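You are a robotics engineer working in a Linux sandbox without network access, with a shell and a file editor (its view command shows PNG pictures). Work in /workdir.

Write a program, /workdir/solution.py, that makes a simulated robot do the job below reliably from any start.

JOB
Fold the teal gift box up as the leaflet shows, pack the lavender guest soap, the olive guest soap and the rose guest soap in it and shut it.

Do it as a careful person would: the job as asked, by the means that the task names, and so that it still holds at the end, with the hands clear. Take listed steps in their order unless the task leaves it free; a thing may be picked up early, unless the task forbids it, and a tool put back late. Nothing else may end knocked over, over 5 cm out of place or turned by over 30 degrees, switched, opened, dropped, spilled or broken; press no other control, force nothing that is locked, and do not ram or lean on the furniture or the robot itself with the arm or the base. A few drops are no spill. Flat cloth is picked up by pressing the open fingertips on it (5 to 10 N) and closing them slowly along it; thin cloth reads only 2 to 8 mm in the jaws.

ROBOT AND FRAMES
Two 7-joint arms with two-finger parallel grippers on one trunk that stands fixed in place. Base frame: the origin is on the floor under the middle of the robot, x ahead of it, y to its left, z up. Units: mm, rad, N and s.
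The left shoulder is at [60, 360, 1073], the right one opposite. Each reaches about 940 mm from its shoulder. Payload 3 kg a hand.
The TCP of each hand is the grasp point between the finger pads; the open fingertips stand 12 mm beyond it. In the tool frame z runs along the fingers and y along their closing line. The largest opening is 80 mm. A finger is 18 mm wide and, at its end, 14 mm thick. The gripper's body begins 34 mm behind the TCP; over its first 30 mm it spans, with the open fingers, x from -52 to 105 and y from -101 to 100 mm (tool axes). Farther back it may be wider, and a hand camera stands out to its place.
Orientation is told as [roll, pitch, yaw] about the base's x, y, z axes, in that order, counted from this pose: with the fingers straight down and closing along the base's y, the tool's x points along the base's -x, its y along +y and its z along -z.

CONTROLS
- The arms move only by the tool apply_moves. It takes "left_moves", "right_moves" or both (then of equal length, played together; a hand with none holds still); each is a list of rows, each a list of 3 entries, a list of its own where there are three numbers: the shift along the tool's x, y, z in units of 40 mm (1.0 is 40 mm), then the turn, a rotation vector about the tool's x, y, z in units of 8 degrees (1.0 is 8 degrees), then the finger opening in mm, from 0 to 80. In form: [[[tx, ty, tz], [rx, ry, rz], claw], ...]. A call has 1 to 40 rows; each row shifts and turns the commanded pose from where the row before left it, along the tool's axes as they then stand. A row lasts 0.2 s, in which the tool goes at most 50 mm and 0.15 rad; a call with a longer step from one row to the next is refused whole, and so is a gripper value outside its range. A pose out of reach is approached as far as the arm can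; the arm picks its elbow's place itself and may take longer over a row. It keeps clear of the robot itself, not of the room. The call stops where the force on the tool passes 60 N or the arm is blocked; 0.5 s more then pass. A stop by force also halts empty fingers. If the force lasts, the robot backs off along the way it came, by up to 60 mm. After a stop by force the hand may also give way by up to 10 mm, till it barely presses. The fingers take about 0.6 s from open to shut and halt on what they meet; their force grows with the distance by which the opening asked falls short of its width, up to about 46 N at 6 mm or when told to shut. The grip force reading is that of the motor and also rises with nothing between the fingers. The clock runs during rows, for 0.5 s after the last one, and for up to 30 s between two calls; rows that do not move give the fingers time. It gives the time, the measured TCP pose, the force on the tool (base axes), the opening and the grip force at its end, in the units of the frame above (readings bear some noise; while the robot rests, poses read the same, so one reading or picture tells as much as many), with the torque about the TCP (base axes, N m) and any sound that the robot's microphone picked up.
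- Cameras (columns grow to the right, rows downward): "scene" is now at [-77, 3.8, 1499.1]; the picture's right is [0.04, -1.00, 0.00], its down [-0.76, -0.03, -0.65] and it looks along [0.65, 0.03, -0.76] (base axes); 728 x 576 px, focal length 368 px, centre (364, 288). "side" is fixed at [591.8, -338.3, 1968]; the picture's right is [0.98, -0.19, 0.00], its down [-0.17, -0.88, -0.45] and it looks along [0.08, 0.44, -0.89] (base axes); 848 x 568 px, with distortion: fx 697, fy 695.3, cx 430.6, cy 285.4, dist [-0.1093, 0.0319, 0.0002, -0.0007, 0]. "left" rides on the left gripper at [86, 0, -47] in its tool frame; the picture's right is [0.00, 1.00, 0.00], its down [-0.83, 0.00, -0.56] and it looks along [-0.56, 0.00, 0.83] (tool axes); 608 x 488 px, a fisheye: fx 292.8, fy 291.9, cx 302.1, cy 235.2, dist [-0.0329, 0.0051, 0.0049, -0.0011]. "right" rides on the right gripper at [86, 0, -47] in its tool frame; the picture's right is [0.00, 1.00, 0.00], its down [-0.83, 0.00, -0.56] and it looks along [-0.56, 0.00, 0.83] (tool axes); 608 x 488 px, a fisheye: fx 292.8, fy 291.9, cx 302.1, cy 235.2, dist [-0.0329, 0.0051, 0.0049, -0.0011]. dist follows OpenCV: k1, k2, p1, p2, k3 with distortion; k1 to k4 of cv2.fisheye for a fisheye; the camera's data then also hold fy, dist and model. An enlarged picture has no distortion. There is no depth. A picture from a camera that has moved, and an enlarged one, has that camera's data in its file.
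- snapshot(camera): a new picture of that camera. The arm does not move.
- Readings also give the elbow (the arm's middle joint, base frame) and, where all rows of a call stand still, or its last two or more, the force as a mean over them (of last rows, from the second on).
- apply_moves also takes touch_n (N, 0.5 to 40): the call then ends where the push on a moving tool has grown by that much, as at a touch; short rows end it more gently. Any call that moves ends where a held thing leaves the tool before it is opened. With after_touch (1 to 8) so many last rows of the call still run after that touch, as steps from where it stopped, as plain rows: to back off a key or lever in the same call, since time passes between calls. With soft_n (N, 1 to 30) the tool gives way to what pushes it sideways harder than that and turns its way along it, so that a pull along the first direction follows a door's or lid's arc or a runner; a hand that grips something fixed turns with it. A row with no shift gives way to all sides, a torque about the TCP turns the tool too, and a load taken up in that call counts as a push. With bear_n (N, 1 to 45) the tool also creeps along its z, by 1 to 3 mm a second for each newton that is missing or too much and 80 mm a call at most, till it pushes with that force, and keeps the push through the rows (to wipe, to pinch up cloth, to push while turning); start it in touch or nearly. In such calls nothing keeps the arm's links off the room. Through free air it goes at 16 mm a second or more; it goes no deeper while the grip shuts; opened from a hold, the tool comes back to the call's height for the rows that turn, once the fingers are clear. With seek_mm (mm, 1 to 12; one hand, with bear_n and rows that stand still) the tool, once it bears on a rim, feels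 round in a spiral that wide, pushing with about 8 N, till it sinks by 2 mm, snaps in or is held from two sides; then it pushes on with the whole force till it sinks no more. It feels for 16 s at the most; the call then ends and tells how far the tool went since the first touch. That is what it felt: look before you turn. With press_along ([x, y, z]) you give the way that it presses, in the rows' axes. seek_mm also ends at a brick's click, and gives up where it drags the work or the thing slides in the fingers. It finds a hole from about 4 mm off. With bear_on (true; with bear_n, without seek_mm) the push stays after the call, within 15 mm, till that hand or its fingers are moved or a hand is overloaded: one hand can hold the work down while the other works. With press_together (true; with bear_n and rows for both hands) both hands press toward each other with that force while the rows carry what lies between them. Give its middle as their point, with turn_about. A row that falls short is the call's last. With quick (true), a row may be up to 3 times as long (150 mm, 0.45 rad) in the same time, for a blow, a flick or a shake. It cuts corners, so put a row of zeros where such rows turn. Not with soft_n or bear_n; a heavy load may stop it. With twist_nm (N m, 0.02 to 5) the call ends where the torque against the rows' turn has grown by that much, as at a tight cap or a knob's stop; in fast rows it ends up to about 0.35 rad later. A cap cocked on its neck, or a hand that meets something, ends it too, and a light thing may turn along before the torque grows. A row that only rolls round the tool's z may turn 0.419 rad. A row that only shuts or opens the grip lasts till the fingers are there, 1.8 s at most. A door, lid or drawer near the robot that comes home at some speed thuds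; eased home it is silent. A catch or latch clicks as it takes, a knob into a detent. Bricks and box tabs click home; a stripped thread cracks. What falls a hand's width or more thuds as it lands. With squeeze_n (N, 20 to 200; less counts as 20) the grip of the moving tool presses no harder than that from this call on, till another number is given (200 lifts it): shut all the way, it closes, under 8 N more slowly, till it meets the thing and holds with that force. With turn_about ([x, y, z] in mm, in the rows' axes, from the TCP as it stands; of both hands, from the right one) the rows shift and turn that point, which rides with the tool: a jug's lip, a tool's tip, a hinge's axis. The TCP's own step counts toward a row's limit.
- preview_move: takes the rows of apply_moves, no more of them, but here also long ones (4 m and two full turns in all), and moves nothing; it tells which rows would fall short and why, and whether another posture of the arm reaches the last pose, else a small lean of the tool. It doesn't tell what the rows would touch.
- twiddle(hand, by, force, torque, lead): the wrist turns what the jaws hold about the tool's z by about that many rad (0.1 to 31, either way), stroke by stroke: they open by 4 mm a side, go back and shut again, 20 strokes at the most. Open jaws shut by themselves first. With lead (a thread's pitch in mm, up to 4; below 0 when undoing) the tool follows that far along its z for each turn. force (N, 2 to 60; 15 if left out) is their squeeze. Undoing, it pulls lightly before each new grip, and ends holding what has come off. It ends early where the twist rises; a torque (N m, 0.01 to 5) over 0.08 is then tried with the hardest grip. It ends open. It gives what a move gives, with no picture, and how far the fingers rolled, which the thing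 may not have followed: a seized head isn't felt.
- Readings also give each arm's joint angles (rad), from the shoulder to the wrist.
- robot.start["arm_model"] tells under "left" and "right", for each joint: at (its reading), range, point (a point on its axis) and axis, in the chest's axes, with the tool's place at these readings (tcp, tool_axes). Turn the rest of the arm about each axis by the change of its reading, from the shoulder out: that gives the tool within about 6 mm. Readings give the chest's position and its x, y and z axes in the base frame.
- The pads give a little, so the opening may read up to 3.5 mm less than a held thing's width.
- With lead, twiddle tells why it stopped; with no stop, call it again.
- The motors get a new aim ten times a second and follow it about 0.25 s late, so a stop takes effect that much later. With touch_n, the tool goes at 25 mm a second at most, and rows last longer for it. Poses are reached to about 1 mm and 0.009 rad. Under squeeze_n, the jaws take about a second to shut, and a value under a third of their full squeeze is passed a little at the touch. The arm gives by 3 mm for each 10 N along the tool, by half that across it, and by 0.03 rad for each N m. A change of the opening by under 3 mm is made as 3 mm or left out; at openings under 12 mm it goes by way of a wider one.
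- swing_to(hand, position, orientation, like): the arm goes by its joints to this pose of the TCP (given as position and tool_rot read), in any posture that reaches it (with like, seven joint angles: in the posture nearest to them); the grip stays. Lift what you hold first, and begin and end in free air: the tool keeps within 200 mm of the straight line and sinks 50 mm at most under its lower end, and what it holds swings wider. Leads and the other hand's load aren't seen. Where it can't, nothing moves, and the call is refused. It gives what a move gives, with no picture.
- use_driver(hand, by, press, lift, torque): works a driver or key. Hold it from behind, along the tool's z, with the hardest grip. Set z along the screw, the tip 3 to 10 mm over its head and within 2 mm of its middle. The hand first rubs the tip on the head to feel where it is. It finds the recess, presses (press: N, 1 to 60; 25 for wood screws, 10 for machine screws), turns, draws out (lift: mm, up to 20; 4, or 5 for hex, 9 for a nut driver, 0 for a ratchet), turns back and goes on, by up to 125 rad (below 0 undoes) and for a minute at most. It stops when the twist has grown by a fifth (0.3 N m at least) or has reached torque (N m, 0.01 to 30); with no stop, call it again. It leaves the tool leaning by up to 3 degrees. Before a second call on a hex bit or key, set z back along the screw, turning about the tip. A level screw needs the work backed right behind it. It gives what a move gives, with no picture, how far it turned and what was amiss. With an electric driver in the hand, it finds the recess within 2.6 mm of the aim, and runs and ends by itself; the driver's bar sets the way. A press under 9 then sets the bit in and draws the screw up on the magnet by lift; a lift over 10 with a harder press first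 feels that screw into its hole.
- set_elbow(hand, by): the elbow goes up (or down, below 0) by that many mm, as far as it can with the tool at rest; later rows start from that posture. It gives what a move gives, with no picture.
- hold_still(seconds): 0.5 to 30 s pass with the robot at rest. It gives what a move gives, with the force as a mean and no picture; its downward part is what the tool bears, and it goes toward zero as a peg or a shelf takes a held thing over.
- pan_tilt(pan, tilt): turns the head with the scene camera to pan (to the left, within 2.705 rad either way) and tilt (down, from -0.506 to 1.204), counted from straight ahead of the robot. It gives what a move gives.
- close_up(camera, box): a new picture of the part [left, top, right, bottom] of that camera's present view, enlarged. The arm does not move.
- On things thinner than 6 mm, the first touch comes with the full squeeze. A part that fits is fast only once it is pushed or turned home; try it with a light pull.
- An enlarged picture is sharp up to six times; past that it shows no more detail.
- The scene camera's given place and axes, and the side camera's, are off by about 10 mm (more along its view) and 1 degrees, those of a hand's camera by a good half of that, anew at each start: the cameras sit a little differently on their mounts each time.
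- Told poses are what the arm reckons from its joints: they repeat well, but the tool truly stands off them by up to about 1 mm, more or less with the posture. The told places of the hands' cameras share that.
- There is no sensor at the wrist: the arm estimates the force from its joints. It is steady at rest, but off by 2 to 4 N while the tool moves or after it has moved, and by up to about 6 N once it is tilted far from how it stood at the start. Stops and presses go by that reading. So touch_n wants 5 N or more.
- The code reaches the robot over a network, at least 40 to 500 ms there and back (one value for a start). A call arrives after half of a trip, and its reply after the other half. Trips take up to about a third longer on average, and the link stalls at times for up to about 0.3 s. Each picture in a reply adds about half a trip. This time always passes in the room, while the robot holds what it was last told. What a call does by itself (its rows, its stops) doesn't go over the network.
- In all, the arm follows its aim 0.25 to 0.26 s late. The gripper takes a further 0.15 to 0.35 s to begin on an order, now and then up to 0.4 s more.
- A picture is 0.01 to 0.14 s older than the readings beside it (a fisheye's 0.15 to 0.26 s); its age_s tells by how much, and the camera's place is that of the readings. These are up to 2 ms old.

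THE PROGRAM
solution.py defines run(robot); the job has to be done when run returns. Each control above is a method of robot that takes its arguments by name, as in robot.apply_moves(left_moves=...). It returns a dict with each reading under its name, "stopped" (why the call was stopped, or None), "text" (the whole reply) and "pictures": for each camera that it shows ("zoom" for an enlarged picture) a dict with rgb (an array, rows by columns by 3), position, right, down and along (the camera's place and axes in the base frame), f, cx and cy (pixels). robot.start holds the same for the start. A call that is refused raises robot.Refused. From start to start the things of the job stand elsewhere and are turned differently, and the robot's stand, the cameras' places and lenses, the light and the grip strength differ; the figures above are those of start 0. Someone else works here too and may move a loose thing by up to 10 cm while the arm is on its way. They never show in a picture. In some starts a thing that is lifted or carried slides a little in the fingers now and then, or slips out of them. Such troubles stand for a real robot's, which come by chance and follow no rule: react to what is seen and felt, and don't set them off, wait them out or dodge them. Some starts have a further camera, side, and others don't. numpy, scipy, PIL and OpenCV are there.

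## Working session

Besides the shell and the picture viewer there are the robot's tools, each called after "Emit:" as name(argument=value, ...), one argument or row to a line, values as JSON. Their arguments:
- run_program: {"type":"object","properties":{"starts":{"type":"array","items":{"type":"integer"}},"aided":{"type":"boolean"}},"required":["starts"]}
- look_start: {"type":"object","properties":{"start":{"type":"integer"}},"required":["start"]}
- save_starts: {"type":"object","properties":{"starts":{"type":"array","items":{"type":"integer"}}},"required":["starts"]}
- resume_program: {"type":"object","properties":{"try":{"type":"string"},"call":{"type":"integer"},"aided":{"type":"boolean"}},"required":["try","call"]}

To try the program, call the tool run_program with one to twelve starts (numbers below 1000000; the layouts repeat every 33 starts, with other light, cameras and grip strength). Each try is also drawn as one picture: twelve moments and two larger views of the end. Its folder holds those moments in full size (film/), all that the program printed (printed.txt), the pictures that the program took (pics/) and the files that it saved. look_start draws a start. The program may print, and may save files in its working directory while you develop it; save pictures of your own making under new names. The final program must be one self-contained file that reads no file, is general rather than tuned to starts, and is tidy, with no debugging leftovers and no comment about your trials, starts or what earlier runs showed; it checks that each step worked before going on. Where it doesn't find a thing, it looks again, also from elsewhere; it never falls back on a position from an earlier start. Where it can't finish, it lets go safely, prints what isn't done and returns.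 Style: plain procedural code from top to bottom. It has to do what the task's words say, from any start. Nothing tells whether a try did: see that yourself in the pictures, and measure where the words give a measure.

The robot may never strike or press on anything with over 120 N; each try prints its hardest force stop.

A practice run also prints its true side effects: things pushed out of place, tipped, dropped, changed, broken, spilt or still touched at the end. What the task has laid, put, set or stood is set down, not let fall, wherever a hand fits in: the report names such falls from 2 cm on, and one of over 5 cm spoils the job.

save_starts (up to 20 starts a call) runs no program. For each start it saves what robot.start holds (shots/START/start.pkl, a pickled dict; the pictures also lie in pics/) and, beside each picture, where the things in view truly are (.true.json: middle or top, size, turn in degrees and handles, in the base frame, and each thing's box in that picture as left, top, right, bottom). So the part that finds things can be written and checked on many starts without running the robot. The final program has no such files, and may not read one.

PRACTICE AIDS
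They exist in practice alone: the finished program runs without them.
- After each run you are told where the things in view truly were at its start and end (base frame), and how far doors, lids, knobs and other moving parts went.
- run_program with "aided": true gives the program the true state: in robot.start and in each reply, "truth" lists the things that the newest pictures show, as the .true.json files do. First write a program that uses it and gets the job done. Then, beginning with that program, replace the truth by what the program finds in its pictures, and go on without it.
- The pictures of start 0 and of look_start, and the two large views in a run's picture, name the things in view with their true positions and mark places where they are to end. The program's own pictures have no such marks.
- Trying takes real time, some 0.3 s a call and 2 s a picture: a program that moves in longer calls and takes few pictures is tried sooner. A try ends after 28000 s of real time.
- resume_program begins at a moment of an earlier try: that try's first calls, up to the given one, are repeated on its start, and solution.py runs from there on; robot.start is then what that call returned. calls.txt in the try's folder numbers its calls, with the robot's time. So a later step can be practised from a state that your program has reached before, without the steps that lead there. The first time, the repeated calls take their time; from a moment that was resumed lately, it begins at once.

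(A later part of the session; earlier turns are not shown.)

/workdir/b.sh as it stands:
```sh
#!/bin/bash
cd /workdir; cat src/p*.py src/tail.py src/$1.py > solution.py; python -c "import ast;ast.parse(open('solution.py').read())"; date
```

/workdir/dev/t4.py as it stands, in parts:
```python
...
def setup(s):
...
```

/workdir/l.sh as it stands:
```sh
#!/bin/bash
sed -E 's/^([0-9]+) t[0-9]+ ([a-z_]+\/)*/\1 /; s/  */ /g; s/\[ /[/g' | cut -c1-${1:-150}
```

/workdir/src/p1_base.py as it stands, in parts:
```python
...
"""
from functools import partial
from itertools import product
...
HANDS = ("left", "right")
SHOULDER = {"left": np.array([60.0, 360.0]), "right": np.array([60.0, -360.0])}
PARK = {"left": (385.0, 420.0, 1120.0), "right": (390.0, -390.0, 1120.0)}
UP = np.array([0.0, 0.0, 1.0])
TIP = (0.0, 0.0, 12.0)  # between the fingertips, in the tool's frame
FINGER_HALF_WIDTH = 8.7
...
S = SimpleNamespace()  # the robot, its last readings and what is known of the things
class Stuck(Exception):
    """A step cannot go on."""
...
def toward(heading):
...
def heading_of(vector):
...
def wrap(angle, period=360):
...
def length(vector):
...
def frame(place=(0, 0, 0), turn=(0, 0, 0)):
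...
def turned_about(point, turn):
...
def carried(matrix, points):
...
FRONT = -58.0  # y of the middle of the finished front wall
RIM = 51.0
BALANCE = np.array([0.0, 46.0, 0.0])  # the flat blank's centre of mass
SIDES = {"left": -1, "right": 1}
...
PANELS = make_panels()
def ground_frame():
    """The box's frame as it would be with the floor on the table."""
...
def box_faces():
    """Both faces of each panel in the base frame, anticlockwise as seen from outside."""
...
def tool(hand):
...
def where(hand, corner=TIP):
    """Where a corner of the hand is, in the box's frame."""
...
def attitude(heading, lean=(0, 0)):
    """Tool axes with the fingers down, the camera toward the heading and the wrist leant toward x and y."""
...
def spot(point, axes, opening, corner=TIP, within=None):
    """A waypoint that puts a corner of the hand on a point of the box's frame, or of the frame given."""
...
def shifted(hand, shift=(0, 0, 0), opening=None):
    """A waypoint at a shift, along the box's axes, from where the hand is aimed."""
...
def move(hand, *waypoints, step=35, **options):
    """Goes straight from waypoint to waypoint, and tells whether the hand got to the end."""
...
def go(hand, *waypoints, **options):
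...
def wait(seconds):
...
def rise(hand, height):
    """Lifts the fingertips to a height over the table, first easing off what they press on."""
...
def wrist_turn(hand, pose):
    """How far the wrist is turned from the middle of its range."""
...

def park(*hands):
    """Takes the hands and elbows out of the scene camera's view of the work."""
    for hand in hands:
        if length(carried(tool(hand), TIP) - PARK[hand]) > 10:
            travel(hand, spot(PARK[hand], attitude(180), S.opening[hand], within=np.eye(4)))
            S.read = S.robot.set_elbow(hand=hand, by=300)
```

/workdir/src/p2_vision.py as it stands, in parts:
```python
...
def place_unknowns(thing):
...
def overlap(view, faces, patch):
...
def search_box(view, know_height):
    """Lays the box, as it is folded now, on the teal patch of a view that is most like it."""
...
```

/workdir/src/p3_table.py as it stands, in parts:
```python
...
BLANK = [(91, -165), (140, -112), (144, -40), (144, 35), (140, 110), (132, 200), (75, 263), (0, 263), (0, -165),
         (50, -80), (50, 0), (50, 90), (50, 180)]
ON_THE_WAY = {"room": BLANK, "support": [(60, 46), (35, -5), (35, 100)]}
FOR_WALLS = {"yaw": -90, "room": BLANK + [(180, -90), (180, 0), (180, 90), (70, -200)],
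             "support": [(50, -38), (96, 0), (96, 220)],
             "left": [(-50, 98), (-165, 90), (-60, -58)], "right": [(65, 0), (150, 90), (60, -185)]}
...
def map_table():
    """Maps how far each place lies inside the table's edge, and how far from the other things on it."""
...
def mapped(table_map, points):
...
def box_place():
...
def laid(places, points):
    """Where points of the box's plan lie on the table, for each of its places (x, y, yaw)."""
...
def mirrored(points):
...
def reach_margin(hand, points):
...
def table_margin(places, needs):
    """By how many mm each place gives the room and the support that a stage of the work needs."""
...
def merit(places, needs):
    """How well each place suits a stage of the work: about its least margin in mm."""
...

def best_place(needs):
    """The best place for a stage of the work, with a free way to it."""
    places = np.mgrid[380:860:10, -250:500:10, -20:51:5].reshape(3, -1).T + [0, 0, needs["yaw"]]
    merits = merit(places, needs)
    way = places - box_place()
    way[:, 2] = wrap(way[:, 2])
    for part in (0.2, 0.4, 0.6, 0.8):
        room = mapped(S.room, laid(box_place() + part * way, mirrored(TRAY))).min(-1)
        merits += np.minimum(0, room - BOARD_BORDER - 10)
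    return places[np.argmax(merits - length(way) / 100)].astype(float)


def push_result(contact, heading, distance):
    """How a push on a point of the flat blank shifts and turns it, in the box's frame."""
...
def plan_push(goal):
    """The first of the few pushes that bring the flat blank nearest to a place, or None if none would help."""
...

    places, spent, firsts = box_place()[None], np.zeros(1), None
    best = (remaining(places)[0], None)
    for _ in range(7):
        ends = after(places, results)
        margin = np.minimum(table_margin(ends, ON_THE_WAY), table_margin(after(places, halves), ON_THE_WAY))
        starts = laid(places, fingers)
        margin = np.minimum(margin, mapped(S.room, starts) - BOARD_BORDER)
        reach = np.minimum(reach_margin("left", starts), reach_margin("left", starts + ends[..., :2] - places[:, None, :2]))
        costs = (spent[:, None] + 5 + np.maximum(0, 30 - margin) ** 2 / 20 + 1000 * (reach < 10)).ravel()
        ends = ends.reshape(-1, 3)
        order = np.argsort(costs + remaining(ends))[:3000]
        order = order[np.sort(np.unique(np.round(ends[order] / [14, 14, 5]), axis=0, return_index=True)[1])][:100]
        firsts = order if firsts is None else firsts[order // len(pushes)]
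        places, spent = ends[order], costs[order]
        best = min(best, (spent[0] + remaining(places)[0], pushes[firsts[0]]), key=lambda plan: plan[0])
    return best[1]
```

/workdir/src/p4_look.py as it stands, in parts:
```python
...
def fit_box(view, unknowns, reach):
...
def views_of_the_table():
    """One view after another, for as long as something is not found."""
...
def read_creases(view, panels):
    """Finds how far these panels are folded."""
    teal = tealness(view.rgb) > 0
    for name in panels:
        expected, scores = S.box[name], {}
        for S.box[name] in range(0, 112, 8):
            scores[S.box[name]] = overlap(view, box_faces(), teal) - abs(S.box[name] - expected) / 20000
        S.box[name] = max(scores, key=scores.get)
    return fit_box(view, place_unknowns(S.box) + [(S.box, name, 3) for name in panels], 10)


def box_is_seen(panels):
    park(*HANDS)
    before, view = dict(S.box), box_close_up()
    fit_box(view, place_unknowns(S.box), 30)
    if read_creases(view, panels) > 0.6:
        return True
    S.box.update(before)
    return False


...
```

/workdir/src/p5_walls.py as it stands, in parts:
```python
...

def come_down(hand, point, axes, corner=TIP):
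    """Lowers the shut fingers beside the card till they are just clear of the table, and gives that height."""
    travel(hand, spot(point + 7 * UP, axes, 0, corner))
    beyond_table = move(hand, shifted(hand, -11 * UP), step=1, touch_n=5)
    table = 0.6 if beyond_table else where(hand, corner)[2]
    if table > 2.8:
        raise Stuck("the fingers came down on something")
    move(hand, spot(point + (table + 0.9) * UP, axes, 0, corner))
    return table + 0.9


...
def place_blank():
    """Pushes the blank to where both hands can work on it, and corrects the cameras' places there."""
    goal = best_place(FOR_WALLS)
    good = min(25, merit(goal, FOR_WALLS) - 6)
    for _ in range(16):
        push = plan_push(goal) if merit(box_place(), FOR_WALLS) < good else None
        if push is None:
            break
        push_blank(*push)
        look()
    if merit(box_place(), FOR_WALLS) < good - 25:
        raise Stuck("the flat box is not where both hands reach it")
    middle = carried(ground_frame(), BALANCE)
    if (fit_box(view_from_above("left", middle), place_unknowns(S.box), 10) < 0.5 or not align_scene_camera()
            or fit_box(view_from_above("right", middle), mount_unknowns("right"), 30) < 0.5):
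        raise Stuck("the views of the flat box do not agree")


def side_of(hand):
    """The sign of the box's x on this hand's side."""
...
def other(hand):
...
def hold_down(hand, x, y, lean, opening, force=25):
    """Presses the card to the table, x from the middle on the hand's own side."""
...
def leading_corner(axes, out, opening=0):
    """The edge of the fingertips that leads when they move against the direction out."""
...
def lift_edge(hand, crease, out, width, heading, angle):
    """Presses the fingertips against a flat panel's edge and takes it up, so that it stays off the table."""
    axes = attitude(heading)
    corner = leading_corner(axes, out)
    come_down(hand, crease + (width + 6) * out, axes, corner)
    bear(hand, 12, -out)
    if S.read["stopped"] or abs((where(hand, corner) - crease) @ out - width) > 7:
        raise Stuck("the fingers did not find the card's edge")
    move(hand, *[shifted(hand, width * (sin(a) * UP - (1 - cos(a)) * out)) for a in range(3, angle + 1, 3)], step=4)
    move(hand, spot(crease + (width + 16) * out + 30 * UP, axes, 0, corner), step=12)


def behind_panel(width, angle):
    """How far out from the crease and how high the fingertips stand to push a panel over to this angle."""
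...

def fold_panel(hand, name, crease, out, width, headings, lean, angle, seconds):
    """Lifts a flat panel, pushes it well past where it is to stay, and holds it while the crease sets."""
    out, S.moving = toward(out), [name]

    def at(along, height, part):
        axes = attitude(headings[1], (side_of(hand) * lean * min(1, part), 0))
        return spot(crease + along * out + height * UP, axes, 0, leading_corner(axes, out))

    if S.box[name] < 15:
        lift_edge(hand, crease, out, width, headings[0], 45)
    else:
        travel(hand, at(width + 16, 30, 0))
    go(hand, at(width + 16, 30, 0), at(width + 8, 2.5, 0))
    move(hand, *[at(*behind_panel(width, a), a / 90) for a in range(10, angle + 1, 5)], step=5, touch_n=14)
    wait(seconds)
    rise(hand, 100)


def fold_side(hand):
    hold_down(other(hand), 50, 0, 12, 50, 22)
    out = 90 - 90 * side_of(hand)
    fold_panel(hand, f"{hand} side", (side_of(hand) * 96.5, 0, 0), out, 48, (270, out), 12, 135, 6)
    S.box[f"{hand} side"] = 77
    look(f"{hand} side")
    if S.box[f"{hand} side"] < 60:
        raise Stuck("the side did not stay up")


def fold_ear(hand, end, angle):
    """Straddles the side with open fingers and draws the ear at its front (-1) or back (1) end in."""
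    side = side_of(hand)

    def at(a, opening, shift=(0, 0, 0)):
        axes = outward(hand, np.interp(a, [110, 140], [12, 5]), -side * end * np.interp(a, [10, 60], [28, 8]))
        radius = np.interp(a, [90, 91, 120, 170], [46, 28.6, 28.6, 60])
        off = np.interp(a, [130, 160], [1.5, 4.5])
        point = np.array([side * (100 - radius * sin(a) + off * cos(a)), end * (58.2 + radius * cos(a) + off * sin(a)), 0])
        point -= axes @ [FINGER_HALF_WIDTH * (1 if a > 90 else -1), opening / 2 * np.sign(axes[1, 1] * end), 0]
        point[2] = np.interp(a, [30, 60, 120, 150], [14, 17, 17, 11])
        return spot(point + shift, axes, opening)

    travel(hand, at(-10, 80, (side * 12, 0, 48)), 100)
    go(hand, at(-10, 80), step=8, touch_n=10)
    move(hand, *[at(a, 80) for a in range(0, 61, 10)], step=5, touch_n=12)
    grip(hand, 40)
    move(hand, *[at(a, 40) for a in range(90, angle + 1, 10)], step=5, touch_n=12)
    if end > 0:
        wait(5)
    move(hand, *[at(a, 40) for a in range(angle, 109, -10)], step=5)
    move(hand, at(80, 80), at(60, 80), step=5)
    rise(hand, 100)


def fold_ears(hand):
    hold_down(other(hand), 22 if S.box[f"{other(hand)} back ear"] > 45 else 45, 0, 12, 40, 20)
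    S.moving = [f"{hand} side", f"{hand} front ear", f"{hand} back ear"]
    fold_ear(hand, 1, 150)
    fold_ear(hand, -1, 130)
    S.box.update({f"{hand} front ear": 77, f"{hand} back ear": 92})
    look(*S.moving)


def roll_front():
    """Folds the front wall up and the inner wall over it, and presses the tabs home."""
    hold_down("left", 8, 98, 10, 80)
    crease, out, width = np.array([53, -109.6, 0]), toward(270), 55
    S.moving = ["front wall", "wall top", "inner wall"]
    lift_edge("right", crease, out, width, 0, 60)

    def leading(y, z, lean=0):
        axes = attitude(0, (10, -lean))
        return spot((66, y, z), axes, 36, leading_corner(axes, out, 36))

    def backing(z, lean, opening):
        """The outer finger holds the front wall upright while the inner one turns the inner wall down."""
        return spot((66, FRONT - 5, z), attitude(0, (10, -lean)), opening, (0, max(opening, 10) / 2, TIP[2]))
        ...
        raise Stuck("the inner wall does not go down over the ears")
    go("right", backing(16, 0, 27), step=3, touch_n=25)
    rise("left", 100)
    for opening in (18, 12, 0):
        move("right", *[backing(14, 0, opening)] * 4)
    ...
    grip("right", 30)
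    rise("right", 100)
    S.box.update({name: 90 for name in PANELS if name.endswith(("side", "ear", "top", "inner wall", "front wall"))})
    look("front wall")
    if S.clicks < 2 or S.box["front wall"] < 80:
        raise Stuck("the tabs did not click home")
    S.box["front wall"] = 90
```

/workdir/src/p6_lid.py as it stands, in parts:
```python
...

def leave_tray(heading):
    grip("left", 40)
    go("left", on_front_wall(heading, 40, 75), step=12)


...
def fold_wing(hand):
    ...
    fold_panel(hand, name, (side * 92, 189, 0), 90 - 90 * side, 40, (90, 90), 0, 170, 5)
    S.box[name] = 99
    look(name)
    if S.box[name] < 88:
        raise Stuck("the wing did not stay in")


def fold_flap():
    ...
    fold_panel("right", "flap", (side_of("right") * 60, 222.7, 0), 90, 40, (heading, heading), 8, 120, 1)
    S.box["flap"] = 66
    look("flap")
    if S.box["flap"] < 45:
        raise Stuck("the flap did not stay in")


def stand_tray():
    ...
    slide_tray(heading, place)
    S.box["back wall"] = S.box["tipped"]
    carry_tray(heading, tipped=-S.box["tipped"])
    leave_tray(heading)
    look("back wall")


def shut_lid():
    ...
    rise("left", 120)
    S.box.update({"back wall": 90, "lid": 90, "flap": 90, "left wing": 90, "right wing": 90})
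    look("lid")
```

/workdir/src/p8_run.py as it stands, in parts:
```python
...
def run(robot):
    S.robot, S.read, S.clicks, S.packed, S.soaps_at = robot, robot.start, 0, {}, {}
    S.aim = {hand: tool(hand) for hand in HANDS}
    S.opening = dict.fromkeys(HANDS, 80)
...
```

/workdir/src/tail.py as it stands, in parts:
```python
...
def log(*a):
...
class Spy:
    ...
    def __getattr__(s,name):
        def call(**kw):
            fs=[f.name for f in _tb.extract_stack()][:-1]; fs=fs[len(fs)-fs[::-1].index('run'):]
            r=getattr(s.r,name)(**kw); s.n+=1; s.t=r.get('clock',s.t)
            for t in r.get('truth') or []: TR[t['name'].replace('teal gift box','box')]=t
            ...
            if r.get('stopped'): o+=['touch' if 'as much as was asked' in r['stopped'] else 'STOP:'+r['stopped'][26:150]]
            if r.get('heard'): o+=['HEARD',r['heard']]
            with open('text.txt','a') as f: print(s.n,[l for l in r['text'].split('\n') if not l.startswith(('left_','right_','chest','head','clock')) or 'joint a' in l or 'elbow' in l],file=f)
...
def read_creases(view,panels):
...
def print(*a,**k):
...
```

```bash
cd /workdir && grep -E '##|STOP|HEARD' runs/038_start47/log.txt | ./l.sh | head -20; echo; grep -E '##|STOP|HEARD' runs/038_start7/log.txt | ./l.sh | head -24; echo; grep -E '##|STOP|HEARD' runs/038_start4/log.txt | ./l.sh | head -24
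```

```text
## done 1 survey 22 t42
## look 1.00 31 t66 [615. 13. -34.] err [0.2 -0. 0.1 -0.3] 
## look 0.99 40 t91 [626. 36. -39.] err [0.4 -0.2 0.1 -0.2] 
## look 1.00 49 t111 [635. 20. -44.] err [0.4 0.2 0.1 0.5] 
## look 0.10 58 t129 [649. 5. -62.] err [14. -14.9 0.1 -16.8] 
## look 1.00 60 t129 [635. 20. -44.] err [0.4 0.2 0.1 0.5] 
## look 1.00 69 t154 [655. -17. -63.] err [0.2 -0.2 0.1 0.3] 
## look 1.00 78 t177 [703. 18. -76.] err [0.6 -0.4 0.1 0.2] 
## PRINT place_blank: the flat box is not where both hands reach it
## look 1.00 79 t177 [703. 18. -76.] err [0.6 -0.3 0.1 0.2] 
## PRINT place_blank: the flat box is not where both hands reach it
## look 1.00 80 t177 [703. 18. -76.] err [0.6 -0.3 0.1 0.2] 
## PRINT place_blank: the flat box is not where both hands reach it
## look 1.00 81 t177 [703. 18. -76.] err [0.6 -0.3 0.1 0.2] 
## PRINT place_blank: the flat box is not where both hands reach it
## PRINT Not done: bringing it within reach, folding the left side, folding the right side, folding the left ears, folding the right ears, rolling the

## done 1 survey 22 t38
## look 1.00 31 t59 [673. 371. 38.] err [0.5 -0.4 -0.4 -0.5] 
## look 1.00 40 t84 [592. 326. 22.] err [0.7 -0.9 -0.4 0.2] 
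## look 1.00 49 t105 [535. 304. 3.] err [0.6 -0. -0.4 0.4] 
## look 1.00 58 t126 [520. 253. -11.] err [1.4 0.1 -0.4 -0.3] 
## look 1.00 67 t146 [551. 244. -30.] err [1. -0.7 -0.4 0.3] 
## look 1.00 76 t168 [565. 283. -39.] err [1. 0.2 -0.4 0.1] 
## look 1.00 85 t189 [518. 324. -57.] err [0.4 -0.2 -0.4 -0.4] 
## look 0.99 94 t210 [531. 283. -76.] err [0.8 0.4 -0.4 0.3] 
## look 0.99 103 t228 [521. 283. -77.] err [1.3 0.1 -0.4 -0.1] 
## done 2 place_blank 110 t240
## look 1.00 left side 130 t292 [522. 283. -77.] err [0.7 -0.9 -0.4 -0.1] LS=81/79
## done 3 fold_side 130 t292
## look 0.98 right side 150 t346 [522. 285. -77.] err [0.4 -0.4 -0.4 -0. ] RS=79/77
## done 4 fold_side 150 t346
## PRINT fold_ears: the right hand did not get where it was sent (it fell short)
## look 0.98 156 t361 [522. 285. -77.] err [0.4 -0.3 -0.4 -0. ] 
## look 0.97 left side,left front ear,left back ear 183 t427 [522. 284. -77.] err [0.1 -0.5 -0.4 0. ] LS=75/74 LFE=82/66 LBE=81/87
## done 5 fold_ears 183 t427
## PRINT fold_ears: the right hand did not get where it was sent (it fell short)
## look 0.98 right side,right front ear,right back ear 207 t480 [522. 285. -77.] err [0.4 -0.5 -0.4 -0. ] RS=80/71 LFE=82/66 RFE=1/0 RBE=0/48
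## look 0.95 right side,right front ear,right back ear 236 t542 [523. 288. -78.] err [0.7 -0.5 -0.4 0.3] RS=81/77 LFE=82/66 RFE=88/12 RBE=98/69
## done 6 fold_ears 236 t542
## PRINT roll_front: the inner wall does not go down over the ears

## done 1 survey 22 t42
## look 1.00 31 t64 [691. 346. -173.] err [0.5 0.3 0.3 0.4] 
## look 1.00 40 t84 [696. 289. -161.] err [0.6 -0.1 0.3 0.3] 
## look 1.00 49 t106 [639. 261. -144.] err [0.9 -0.4 0.3 -0. ] 
## look 1.00 58 t129 [668. 314. -127.] err [1. -0.5 0.3 -0.3] 
## look 1.00 67 t150 [627. 265. -120.] err [0.9 -0.1 0.3 -0.3] 
## look 1.00 76 t173 [632. 305. -109.] err [0.7 0.2 0.3 -0.6] 
## look 1.00 85 t194 [603. 215. -97.] err [0.4 -0.2 0.3 -0.1] 
## done 2 place_blank 92 t208
## look 1.00 left side 112 t261 [603. 215. -97.] err [0.5 0.4 0.3 0. ] LS=78/79
## done 3 fold_side 112 t261
## look 0.71 right side 132 t318 [605. 219. -98.] err [1.3 2.8 0.3 -0.6] RS=125/78
## done 4 fold_side 132 t318
## look 0.69 left side,left front ear,left back ear 159 t385 [606. 218. -97.] err [0.8 0.8 0.3 0.1] LS=73/72 RS=125/78 LFE=87/70 LBE=86/89
## done 5 fold_ears 159 t385
## look 0.83 right side,right front ear,right back ear 188 t450 [606. 220. -98.] err [0.1 -0. 0.3 0.4] RS=114/78 LFE=87/70 RFE=80/19 RBE=88/84
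## done 6 fold_ears 188 t450
## PRINT roll_front: the inner wall does not go down over the ears
## look 0.51 front wall,wall top,inner wall 219 t546 [612. 224. -97.] err [0.8 2.6 0.3 -0.4] LS=73/65 RS=114/47 LFE=87/70 RFE=80/48 FW=47/34 WT=9/15 I
## look 0.34 front wall,wall top,inner wall 229 t565 [617. 200. -90.] err [6.1 -21.2 0.3 6.9] LS=73/65 RS=114/47 LFE=87/70 RFE=80/48 FW=63/34 WT=-12/1
## look 0.10 front wall,wall top,inner wall 234 t573 [764. 224. 106.] err [153.5 3.1 0.3 -156.6] LS=73/65 RS=114/47 LFE=87/70 RFE=80/48 FW=-2/34 WT=0/
## PRINT roll_front: the box is not to be seen as it should be
## look 0.11 front wall,wall top,inner wall 235 t573 [765. 223. 108.] err [154. 2.1 0.3 -154.9] LS=73/65 RS=114/47 LFE=87/70 RFE=80/48 FW=-1/34 WT=0/1
## look 0.35 front wall,wall top,inner wall 245 t592 [617. 200. -90.] err [6.1 -21.2 0.3 6.9] LS=73/65 RS=114/47 LFE=87/70 RFE=80/48 FW=65/34 WT=-13/1
```

```bash
cd /workdir && awk '$1>=50 && $1<=57' runs/038_start47/log.txt | ./l.sh; echo; awk '($1>=151 && $1<=153) || ($1>=190 && $1<=197) || ($1>=210 && $1<=232)' runs/038_start7/log.txt | ./l.sh; grep -E '^(149|151|192|193|194|195|196|197|222|224|226) ' runs/038_start7/text.txt | sed -E "s/'left_joint[^']*', 'left_elbow[^']*', //" | cut -c1-420; echo; awk '($1>=160 && $1<=184)' runs/038_start4/log.txt | ./l.sh
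```

```text
50 travel L [-154.2 183.6 7.1] F [-1 -1 0] g0.0
51 come_down L [-154.8 183.3 0.6] F [0 -2 1] g0.0 touch
52 come_down L [-154.6 183.5 1.7] F [0 -2 2] g0.0
53 push_blank L [-145.4 181.4 0.8] F [-2 -3 -1] g0.0 touch
54 push_blank L [-242.9 116.7 1.1] F [1 -2 -2] g0.0
55 rise L [-243.1 116.7 100.3] F [1 -1 1] g0.0
56 travel L [-509. -53.4 379.3] F [1 -1 -1] g0.0
57 park

151 travel R [47.8 5.2 12.8] F [-1 -1 -1] g40.0
152 let_go R [57.2 4.3 56.2] F [0 -1 -2] g40.0
153 rise R [56.8 4.4 120. ] F [0 0 0] g40.0
190 grip R [64.6 44.2 16.2] F [1 1 -1] g40.2 RBE=83
191 fold_ear R [64.6 44.1 16. ] F [1 1 -1] g40.2
192 wait
193 fold_ear R [64.7 44. 16. ] F [1 1 -1] g40.2
194 fold_ear R [58.6 27. 17. ] F [-1 1 1] g79.9 RS=75 RBE=79
195 rise R [57.7 27. 61.9] F [-1 -2 0] g79.9 RS=71 RBE=49
196 rise R [57.7 27. 61.8] F [-1 -2 -1] g79.9
197 travel R [83.8 -17.4 79.7] F [-1 -2 0] g79.9
210 bear L [-22.3 -0.3 5.1] F [0 -1 19] g40.0
211 travel R [110.2 62.4 61.1] F [0 -1 1] g79.9
212 fold_ear R [98.6 64.4 15. ] F [0 -2 1] g79.9
213 fold_ear R [63.4 41.5 16.5] F [-1 3 0] g79.9 RBE=61
214 grip R [63.5 42. 16.8] F [-1 2 0] g40.2 RBE=88
215 fold_ear R [66.8 29.7 17.1] F [-1 1 0] g40.2 RS=67 RBE=119
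216 wait
217 fold_ear R [66.7 29.6 17.1] F [-1 1 0] g40.2
218 fold_ear R [63.6 41.1 16.2] F [-1 0 1] g79.9 RBE=69
219 rise R [64.3 41.9 75.6] F [-1 -2 -2] g79.9
220 rise R [64.2 41.4 75.3] F [-1 -2 -2] g79.9
221 travel R [110.2 -64.6 62. ] F [-1 -1 0] g79.9
222 fold_ear R [97.9 -64.1 14.3] F [-2 -1 1] g79.9
223 fold_ear R [83. -63.9 13.7] F [1 -1 1] g79.9 RS=74 RFE=9
224 grip R [83.1 -64.3 13.8] F [1 -1 0] g40.2 RS=78 RFE=28
225 fold_ear R [83.2 -64.2 13.8] F [0 -1 0] g40.2
226 fold_ear R [83.2 -64.2 13.8] F [0 -1 0] g40.2
227 fold_ear R [83.2 -64.5 14. ] F [0 0 0] g79.9 RFE=12
228 rise R [83.2 -64.5 13.9] F [0 0 0] g79.9
229 rise L [-22.2 -0.9 19.1] F [-1 1 0] g40.0
230 rise L [-22.5 -1.3 105.6] F [-2 1 -2] g40.0
231 travel L [-162.9 -102.2 372.1] F [0 0 3] g40.0
232 park
149 ['right_joint angles: [-2.854, 0.766, 2.836, 2.567, -0.213, 1.323, 0.122]', 'right_elbow: [-88.8, -430.0, 1354.9]', 'right hand out of reach, approached as far as the arm can: row 1']
151 ['right_joint angles: [-1.838, -1.175, 2.484, 1.227, 0.997, 0.927, -1.396]', 'right_elbow: [191.7, -68.0, 1134.9]', "right joints allow a turn about the tool's z of: [3.491, -2.269]"]
192 ['right_joint angles: [0.199, 1.59, 1.302, 1.044, -1.335, 1.152, -0.433]', 'right_elbow: [354.0, -219.8, 1044.9]']
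193 ['right_joint angles: [0.199, 1.59, 1.302, 1.044, -1.335, 1.152, -0.433]', 'right_elbow: [354.0, -219.8, 1044.9]', 'right hand out of reach, approached as far as the arm can: row 1 (row 1: the arm would meet the other arm; short by 5.0 mm and 0.017 rad)', "right joints allow a turn about the tool's z of: [0.0, -3.142]"]
194 ['right_joint angles: [0.15, 1.707, 1.484, 1.115, -1.545, 1.253, -0.403]', 'right_elbow: [356.0, -232.1, 1022.9]', 'right hand out of reach, approached as far as the arm can: row 5 (row 5: the arm would meet the other arm; short by 4.0 mm and 0.0 rad)', "right joints allow a turn about the tool's z of: [2.443, -3.142]"]
195 ['right_joint angles: [0.145, 1.543, 1.37, 1.157, -1.354, 1.218, -0.394]', 'right_elbow: [361.0, -234.0, 1064.8]', 'right hand out of reach, approached as far as the arm can: row 3 (row 3: the arm would meet the other arm; short by 5.0 mm and 0.0 rad)', "right joints allow a turn about the tool's z of: [0.0, -1.396]"]
196 ['right_joint angles: [0.145, 1.545, 1.372, 1.157, -1.354, 1.218, -0.394]', 'right_elbow: [361.0, -234.0, 1064.8]', 'right hand out of reach, approached as far as the arm can: row 1 (row 1: the arm would meet the other arm; short by 19.0 mm and 0.0 rad)', "right joints allow a turn about the tool's z of: [0.0, -1.396]"]
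197 ['right_joint angles: [-0.031, 1.438, 1.335, 1.478, -1.326, 1.159, -0.583]', 'right_elbow: [378.1, -290.3, 1096.0]', 'right hand out of reach, approached as far as the arm can: row 3 (row 3: the arm would meet the other arm; short by 12.0 mm and 0.07 rad)', "right joints allow a turn about the tool's z of: [0.349, 0.0]"]
222 ['right_joint angles: [-0.084, 1.408, 1.19, 1.656, -1.361, 0.983, -0.815]', 'right_elbow: [382.0, -309.8, 1094.1]', "right joints allow a turn about the tool's z of: [2.967, -2.793]"]
224 ['right_joint angles: [-0.049, 1.435, 1.206, 1.616, -1.368, 0.998, -0.815]', 'right_elbow: [381.1, -299.1, 1086.0]', "right joints allow a turn about the tool's z of: [2.443, -2.793]"]
226 ['right_joint angles: [-0.049, 1.435, 1.206, 1.616, -1.368, 0.998, -0.815]', 'right_elbow: [381.1, -299.1, 1086.0]', 'right hand out of reach, approached as far as the arm can: row 1 (row 1: the arm would meet the other arm; short by 5.0 mm and 0.035 rad)', "right joints allow a turn about the tool's z of: [2.443, -2.793]"]

160 travel L [-22.5 1.2 12.8] F [0 0 0] g40.0
161 touch_down L [-22.6 -0.2 5.2] F [0 1 1] g40.0 touch
162 bear L [-22.5 0. 4.8] F [0 -6 20] g40.0
163 travel R [110.5 62.8 61.8] F [0 0 1] g80.0
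164 fold_ear R [98.1 64.2 13.9] F [-1 1 -2] g80.0
165 fold_ear R [63.8 42.2 17.2] F [-1 2 -1] g80.0 RBE=59
166 grip R [63.8 42.1 18. ] F [-2 2 0] g40.2 RS=76 RBE=87
167 fold_ear R [62.9 10.1 13.9] F [7 4 5] g40.0 RS=78 RBE=142
168 wait
169 fold_ear R [62.6 10.2 13.9] F [7 4 5] g40.0
170 fold_ear R [61.2 38.2 14.6] F [-1 -1 0] g80.0 RBE=84
171 rise R [61. 38.8 77.5] F [0 -1 -2] g80.0
172 rise R [61.3 38.7 77.1] F [0 -1 -1] g80.0
173 travel R [110.7 -63.8 61.3] F [-3 0 2] g80.0
174 fold_ear R [97.9 -64.2 13.6] F [0 -1 2] g80.0
175 fold_ear R [78.9 -62.5 14.8] F [1 -1 0] g80.0 RFE=17
176 grip R [78.7 -62.8 14.8] F [-1 -2 0] g40.2 RFE=40
177 fold_ear R [78.8 -62.7 14.8] F [-1 -2 0] g40.2
178 fold_ear R [78.8 -62.6 14.8] F [-1 -1 0] g40.2
179 fold_ear R [78.9 -62. 14.6] F [-2 -1 1] g80.0 RFE=19
180 rise R [78.8 -62.1 14.5] F [-2 -1 1] g80.0
181 rise L [-22.2 0.2 16.7] F [-1 1 0] g40.0
182 rise L [-22. 0.1 107.9] F [0 2 -1] g40.0
183 travel L [-174. -242.3 385.4] F [1 1 -2] g40.0
184 park
```

```bash
cd /workdir && grep -E '^(157|158|167|173|175|177) ' runs/038_start4/text.txt | sed -E "s/_joint angles//g; s/approached as far as the arm can//" | cut -c1-420; for r in 033_start47 033_start18; do grep -cE 'out of reach' runs/$r/text.txt; done; grep -n fold_ear runs/033_start18/log.txt | tail -12 | head -3 | cut -c1-80; n=$(grep fold_ear runs/033_start18/log.txt | grep ' R ' | tail -6 | head -1 | cut -d' ' -f1); grep -E "^$n " runs/033_start18/text.txt
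```

```text
157 ['left: [-0.4, -0.74, 0.18, 2.571, 0.124, 1.311, -0.298]', 'left_elbow: [-75.2, 286.9, 1360.8]', 'right: [-0.208, -0.744, 0.096, 2.583, 0.068, 1.297, -0.154]', 'right_elbow: [-89.0, -319.9, 1361.1]', "right joints allow a turn about the tool's z of: [3.142, -4.538]"]
158 ['left: [-0.4, -0.74, 0.18, 2.571, 0.124, 1.311, -0.298]', 'left_elbow: [-75.2, 286.9, 1360.8]', 'right: [-0.208, -0.744, 0.098, 2.583, 0.068, 1.297, -0.154]', 'right_elbow: [-87.8, -320.0, 1361.1]', 'right hand out of reach, : row 1']
167 ['left: [-0.066, 0.642, 0.243, 2.131, 0.195, 0.382, -1.744]', 'left_elbow: [314.0, 357.0, 1278.0]', 'right: [0.244, 1.215, 0.731, 1.251, -0.799, 0.897, -0.222]', 'right_elbow: [354.9, -229.8, 1125.8]', 'right hand out of reach, : row 11 (row 11: the arm would meet the other arm; short by 5.0 mm and 0.0 rad)', "right joints allow a turn about the tool's z of: [0.698, -2.967]"]
173 ['left: [-0.054, 0.641, 0.23, 2.129, 0.187, 0.386, -1.733]', 'left_elbow: [314.0, 355.1, 1278.1]', 'right: [-0.059, 1.002, 0.902, 1.796, -0.979, 0.682, -0.642]', 'right_elbow: [356.9, -313.2, 1200.0]', "right joints allow a turn about the tool's z of: [1.396, -0.349]"]
175 ['left: [-0.054, 0.641, 0.23, 2.129, 0.187, 0.386, -1.733]', 'left_elbow: [314.0, 355.1, 1278.1]', 'right: [0.077, 1.114, 0.815, 1.648, -0.995, 0.654, -0.578]', 'right_elbow: [362.9, -277.0, 1162.1]', 'right hand out of reach, : row 9 (row 9: the arm would meet the other arm; short by 3.0 mm and 0.035 rad)', "right joints allow a turn about the tool's z of: [0.524, -2.094]"]
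177 ['left: [-0.054, 0.641, 0.23, 2.128, 0.187, 0.386, -1.731]', 'left_elbow: [314.0, 355.1, 1278.1]', 'right: [0.077, 1.114, 0.813, 1.649, -0.995, 0.654, -0.578]', 'right_elbow: [362.9, -277.0, 1162.1]', 'right hand out of reach, : row 1 (row 1: the arm would meet the other arm; short by 4.0 mm and 0.035 rad)', "right joints allow a turn about the tool's z of: [0.524, -2.094]"]
0
0
162:148 t362 fold_ears/fold_ear R [ 98.5 -63.2  13.9] F [ 0  3 -1] g80.1
163:149 t366 fold_ears/fold_ear R [ 62.7 -41.9  17.2] F [1 2 0] g80.1 RS=77 RFE=
164:150 t367 fold_ears/fold_ear/grip R [ 62.7 -42.2  17.5] F [0 2 0] g40.0 RFE=8
150 ['left_joint angles: [-1.215, 1.045, 1.072, 2.386, -1.361, 0.686, -0.593]', 'right_joint angles: [0.372, 0.956, 0.597, 1.662, -0.613, 0.572, -0.564]', "right joints allow a turn about the tool's z of: [3.491, -3.316]"]
```

```bash
cd /workdir && cat > dev/sub.py <<'E'
def sub(p,a,b):
    import glob
    p=glob.glob(f'/workdir/src/p{p}_*.py')[0] if isinstance(p,int) else p
    s=open(p).read(); assert s.count(a)==1,(p,a,s.count(a)); open(p,'w').write(s.replace(a,b))
def func(p,name,new):
    import glob,re
    p=glob.glob(f'/workdir/src/p{p}_*.py')[0]; s=open(p).read()
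    m=re.search(rf'^def {name}\(.*?(?=^\S|\Z)',s[:],re.S|re.M) 
    a=s.index(f'\ndef {name}(')+1; m=re.search(r'\n\n\n(?=\S)|\n*\Z',s[a:]); b=a+m.start()
    open(p,'w').write(s[:a]+new.strip('\n')+s[b:])
E
python - <<'E'
exec(open('dev/sub.py').read())
sub(1,'PARK = {"left": (385.0, 420.0, 1120.0), "right": (390.0, -390.0, 1120.0)}','''PARK = {"left": (350.0, 480.0, 1060.0), "right": (345.0, -280.0, 1110.0)}
# The left elbow is kept out, which leaves room between the wrists where both hands work on the box.
PARK_JOINTS = {"left": [-2.3, 0.85, 1.9, 2.65, -0.8, 1.1, 0.2], "right": [0.25, -0.85, 0.0, 2.7, 0.0, 1.3, 0.25]}''')
func(1,'travel','''
def clear_height():
    return max(100, np.vstack(box_faces())[:, 2].max() - S.box["z"] + 50)


def travel(hand, waypoint, height=None):
    """Goes up, across and down to a waypoint, with the wrist turning the way that its joint allows."""
    height = height or clear_height()
    rise(hand, height)
    start, (end, opening) = S.aim[hand], waypoint
    over = frame(max(0, S.box["z"] + height - carried(end, TIP)[2]) * UP) @ end
    turn = wrist_turn(hand, end) - wrist_turn(hand, start)
    turn += wrap(heading_of(end[:3, 0]) - heading_of(start[:3, 0]) - turn)
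    halfway = frame((over[:3, 3] - start[:3, 3]) / 2) @ turned_about(start[:3, 3], turn / 2 * UP) @ start
    go(hand, *[(pose, opening) for pose in ([halfway] if abs(turn) > 120 else []) + [over, end]])
''')
func(1,'park','''
def park(*hands):
    """Takes the arms out of the scene camera's view of the work."""
    hands = [hand for hand in hands if length(tool(hand)[:3, 3] - PARK[hand]) > 10]
    for hand in hands:
        rise(hand, clear_height() + 20)
    for hand in hands:
        swing = partial(S.robot.swing_to, hand=hand, position=list(PARK[hand]), orientation=[0, 0, 0],
                        like=PARK_JOINTS[hand])
        try:
            S.read = swing()
        except S.robot.Refused:
            travel(hand, spot(PARK[hand], attitude(180), S.opening[hand], (0, 0, 0), np.eye(4)))
            with suppress(S.robot.Refused):
                S.read = swing()
        S.aim[hand] = tool(hand)
''')
sub(1,'from functools','from contextlib import suppress\nfrom functools')
sub(3,'''        reach = np.minimum(reach_margin("left", starts), reach_margin("left", starts + ends[..., :2] - places[:, None, :2]))
        costs = (spent[:, None] + 5 + np.maximum(0, 30 - margin) ** 2 / 20 + 1000 * (reach < 10)).ravel()
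''','''        strokes = np.array([starts, starts + ends[..., :2] - places[:, None, :2]])
        reaches = np.array([reach_margin(hand, strokes).min(0) for hand in HANDS])
        too_far = reaches.max(0) < (10 if firsts is None else 25)
        if firsts is None:
            pushes = [(HANDS[k], *push) for k, push in zip(reaches[:, 0].argmax(0), pushes)]
        costs = (spent[:, None] + 5 + np.maximum(0, 30 - margin) ** 2 / 20 + 1000 * too_far).ravel()
''')
sub(4,'''        for S.box[name] in range(0, 112, 8):
            scores[S.box[name]] = overlap(view, box_faces(), teal) - abs(S.box[name] - expected) / 20000
        S.box[name] = max(scores, key=scores.get)
    return fit_box(view, place_unknowns(S.box) + [(S.box, name, 3) for name in panels], 10)
''','''        for S.box[name] in np.arange(expected, -8, -8):
            scores[S.box[name]] = overlap(view, box_faces(), teal) + S.box[name] / 20000
        S.box[name] = max(scores, key=scores.get)
    return fit_box(view, place_unknowns(S.box) + [(S.box, name, 1) for name in panels], 10)
''')
sub(4,'"""Finds how far these panels are folded."""','"""Finds how far these panels are folded, which may be less than expected."""')
sub(5,'def come_down(hand, point, axes, corner=TIP):','def come_down(hand, point, axes, gap, corner=TIP):')
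sub(5,'''(table + 0.9) * UP, axes, 0, corner))
    return table + 0.9''','''(table + gap) * UP, axes, 0, corner))
    return table + gap''')
sub(5,'(width + 6) * out, axes, corner)','(width + 6) * out, axes, 0.9, corner)')
func(5,'push_blank','''
def push_blank(hand, contact, inward, heading, distance):
    """Pushes the flat blank along the table by its edge."""
    facing = 180 + 55 * SIDES[hand] - S.box["yaw"]
    axes = attitude(facing + wrap(inward - facing, 180))
    tip = np.append(contact, 0) - FINGER_HALF_WIDTH * toward(inward)
    tip[2] = come_down(hand, tip - 14 * toward(inward), axes, 1.3)
    path = []
    for part in np.linspace(0, 1, 9):
        x, y, turn = push_result(contact, heading, part * distance)
        path.append(spot(tip, axes, 0, within=ground_frame() @ frame((x, y, 0), turn * UP)))
    move(hand, *path, step=5, touch_n=10)
    x, y, turn = push_result(contact, heading, max(0, (where(hand) - tip) @ toward(heading)))
    S.box["x"], S.box["y"] = laid(box_place(), [(x, y)])[0]
    S.box["yaw"] += turn
    move(hand, shifted(hand, 3 * UP - 8 * toward(inward)))
''')
func(5,'fold_panel','''
def fold_panel(hand, name, crease, out, width, headings, lean, angle, seconds):
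    """Lifts a flat panel, pushes it well past where it is to stay, and holds it while the crease sets."""
    def at(along, height, part):
        axes = attitude(headings[1], (side_of(hand) * lean * min(1, part), 0))
        return spot(crease + along * out + height * UP, axes, 0, leading_corner(axes, out))

    out, lies_flat = toward(out), S.box[name] < 15
    expect({name: KEPT_BEND * angle})
    if lies_flat:
        lift_edge(hand, crease, out, width, headings[0], 45)
    else:
        travel(hand, at(width + 16, 30, 0))
    go(hand, at(width + 16, 30, 0), at(width + 8, 2.5, 0))
    move(hand, *[at(*behind_panel(width, a), a / 90) for a in range(10, angle + 1, 5)], step=5, touch_n=14)
    if (where(hand) - crease) @ out > behind_panel(width, angle - 15)[0] + 22:
        raise Stuck(f"the {name} was not pushed far enough")
    wait(seconds)
    look()
    if S.box[name] < KEPT_BEND * angle - 20:
        raise Stuck(f"the {name} did not stay folded")
''')
func(5,'fold_side','''
def fold_side(hand):
    hold_down(other(hand), 50, 0, 12, 50, 22)
    out = 90 - 90 * side_of(hand)
    fold_panel(hand, f"{hand} side", (side_of(hand) * 96.5, 0, 0), out, 48, (270, out), 12, 135, 6)
''')
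sub(1,'RIM = 51.0','RIM = 51.0\nKEPT_BEND = 0.58  # the part of a deep bend that stays when the card springs back')
sub(5,'''    travel(hand, at(-10, 80, (side * 12, 0, 48)), 100)
''','''    expect({f"{hand} {'back' if end > 0 else 'front'} ear": KEPT_BEND * angle})
    travel(hand, at(-10, 80, (side * 12, 0, 48)), 100)
''')
sub(5,'''    if end > 0:
        wait(5)''','''    if length(tool(hand)[:3, 3] - at(angle, 40)[0][:3, 3]) > 14:
        raise Stuck("the ear was not drawn in far enough")
    if end > 0:
        wait(5)''')
func(5,'fold_ears','''
def fold_ears(hand):
    hold_down(other(hand), 22 if S.box[f"{other(hand)} back ear"] > 45 else 45, 0, 12, 40, 20)
    fold_ear(hand, 1, 150)
    fold_ear(hand, -1, 130)
    look()
''')
func(4,'look','''
def expect(angles):
    """Notes how far panels are about to be folded, for the next look to check."""
    S.box.update(angles)
    S.unchecked = list(dict.fromkeys([*S.unchecked, *angles]))


def look():
    """Finds where the box is now, and how far the panels that were last worked on are folded."""
    if not (box_is_seen() or any(search_box(view, True) and box_is_seen() for view in views_of_the_table())):
        raise Stuck("the box is not to be seen as it should be")
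    S.unchecked = []
''')
sub(4,'def box_is_seen(panels):','def box_is_seen():')
sub(4,'read_creases(view, panels) > 0.6','read_creases(view, S.unchecked) > 0.6')
sub(5,'''    S.moving = ["front wall", "wall top", "inner wall"]
''','''    expect({"front wall": 90, "wall top": 90, "inner wall": 90})
''')
sub(5,'''    S.box.update({name: 90 for name in PANELS if name.endswith(("side", "ear", "top", "inner wall", "front wall"))})
    look("front wall")
''','''    expect({name: 90 for name in PANELS if name.endswith(("side", "ear"))})
    look()
''')
sub(5,'''    S.box["front wall"] = 90
''','''    S.box.update({name: 90 for name in PANELS if name.endswith(("side", "ear", "top", "inner wall", "front wall"))})
''')
sub(6,'''    leave_tray(heading)
    look("tipped")''','''    leave_tray(heading)
    expect({"tipped": 44})
    look()''')
sub(6,'''    S.box[name] = 99
    look(name)
    if S.box[name] < 88:
        raise Stuck("the wing did not stay in")
''','')
sub(6,'''    S.box["flap"] = 66
    look("flap")
    if S.box["flap"] < 45:
        raise Stuck("the flap did not stay in")
''','')
sub(6,'''    S.box["back wall"] = S.box["tipped"]
''','''    expect({"back wall": S.box["back wall"] + S.box["tipped"]})
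''')
sub(6,'look("back wall")','look()')
sub(6,'''    S.box.update({"back wall": 90, "lid": 90, "flap": 90, "left wing": 90, "right wing": 90})
    look("lid")''','''    S.box.update({"flap": 90, "left wing": 90, "right wing": 90})
    expect({"back wall": 90, "lid": 90})
    look()''')
sub(8,'''                look(*S.moving)
            S.moving = []
''','''                look()
''')
sub(8,'''    S.robot, S.read, S.clicks, S.packed, S.soaps_at = robot, robot.start, 0, {}, {}
''','''    S.robot, S.read = robot, robot.start
    S.clicks, S.unchecked, S.packed, S.soaps_at = 0, [], {}, {}
''')
E
cat > dev/t9.py <<'E'
exec(open('t4.py').read().split("\nif __name__")[0])
from multiprocessing import Pool
def one(s):
    D=setup(s); map_table(); b0=dict(S.box); rng=np.random.default_rng(s); out=[]
    for k in range(8):
        S.box=dict(b0)
        while k:
            S.box.update(x=b0['x']+rng.uniform(-70,70),y=b0['y']+rng.uniform(-60,60),yaw=rng.uniform(-180,180))
            if table_margin(box_place(),ON_THE_WAY)>20 and mapped(S.inside,laid(box_place(),mirrored(BLANK))).min()>0 and laid(box_place(),[(0,46)])[0,0]<720: break
        g=best_place(FOR_WALLS); n=0; good=min(25,merit(g,FOR_WALLS)-6); worst=99; r_=0
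        while n<20 and merit(box_place(),FOR_WALLS)<good:
            p=plan_push(g)
            if p is None: break
            r_+=p[0]=='right'; r=push_result(p[1],p[3],p[4]); r*=1+rng.normal(size=3)*[.05,.05,.2]; b=box_place(); q=np.append(laid(b,[r[:2]])[0],b[2]+r[2]); S.box.update(x=q[0],y=q[1],yaw=q[2]); n+=1; worst=min(worst,table_margin(q,ON_THE_WAY))
        out.append(f'{n}({r_}):{merit(box_place(),FOR_WALLS)-good:.0f}/{worst:.0f}')
    return s,round(float(good)),*out
with Pool(5) as P:
    for o in P.map(one,STARTS): print(*o)
E
cd dev; nproc; time OMP_NUM_THREADS=1 timeout 550 python t9.py
```

```text
2
0 22 4(0):5/35 8(0):-1/29 9(0):5/21 3(0):9/36 4(0):5/52 5(0):4/35 4(0):5/35 4(0):8/23
2 6 6(0):2/30 4(0):3/35 7(1):4/27 6(0):2/31 7(2):0/24 7(0):3/33 7(2):6/34 7(0):3/30
3 25 1(1):15/62 3(1):16/31 0(0):6/99 1(1):17/54 5(3):20/32 7(4):21/33 2(1):1/37 2(1):3/39
37 25 5(0):4/33 5(0):18/60 4(1):18/60 2(0):14/40 5(0):17/30 7(0):18/33 9(0):2/10 2(0):5/49
7 1 11(1):2/12 5(0):-1/24 12(1):8/10 5(0):2/20 12(1):1/10 6(0):-2/25 12(2):-5/17 5(0):0/30
9 -4 6(0):0/26 9(0):0/35 7(0):7/24 3(0):7/52 10(2):2/28 3(0):5/30 1(0):4/74 7(1):5/26
47 25 4(2):24/37 0(0):3/99 0(0):10/99 2(1):3/32 1(1):4/30 1(1):15/44 2(1):23/25 1(1):12/46
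44 25 6(0):15/25 7(1):13/14 8(1):15/26 4(0):16/25 4(0):10/32 9(1):9/37 5(0):14/25 7(1):1/36
18 25 3(0):1/20 4(0):5/40 9(1):5/15 7(0):3/30 3(0):2/33 6(1):8/31 6(1):3/26 10(3):-1/19
6 21 5(0):2/43 4(0):4/37 9(0):3/20 4(0):5/41 3(0):3/50 5(0):3/30 7(0):3/30 5(0):3/21
real	1m28.884s
user	2m51.094s
sys	0m4.043s
```

```bash
cd /workdir && python - <<'E'
exec(open('dev/sub.py').read())
sub(3,'''def best_place(needs):
    """The best place for a stage of the work, with a free way to it."""''','''def best_place(needs, slid=True):
    """The best place for a stage of the work, with a straight way free if the box is to be slid there."""''')
sub(3,'for part in (0.2, 0.4, 0.6, 0.8):','for part in (0.2, 0.4, 0.6, 0.8) if slid else ():')
sub(5,'goal = best_place(FOR_WALLS)','goal = best_place(FOR_WALLS, slid=False)')
sub('/workdir/src/tail.py',"            if r.get('heard')","            o+=['SHORT:'+l.split('can: ')[-1][:110] for l in r['text'].split('\\n') if 'out of reach' in l]\n            if name=='swing_to': o+=['swing',kw['hand'],np.array(r[kw['hand']+'_joint angles'])]\n            if r.get('heard')")
sub('/workdir/src/tail.py',"            r=getattr(s.r,name)(**kw); s.n+=1;","            try: r=getattr(s.r,name)(**kw)\n            except s.Refused as e: log('## REFUSED',s.n,name,e); raise\n            s.n+=1;")
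E
sed -i 's/best_place(FOR_WALLS)/best_place(FOR_WALLS,False)/' dev/t9.py dev/t5.py; ./b.sh m1
```

```text
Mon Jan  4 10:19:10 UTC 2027
```

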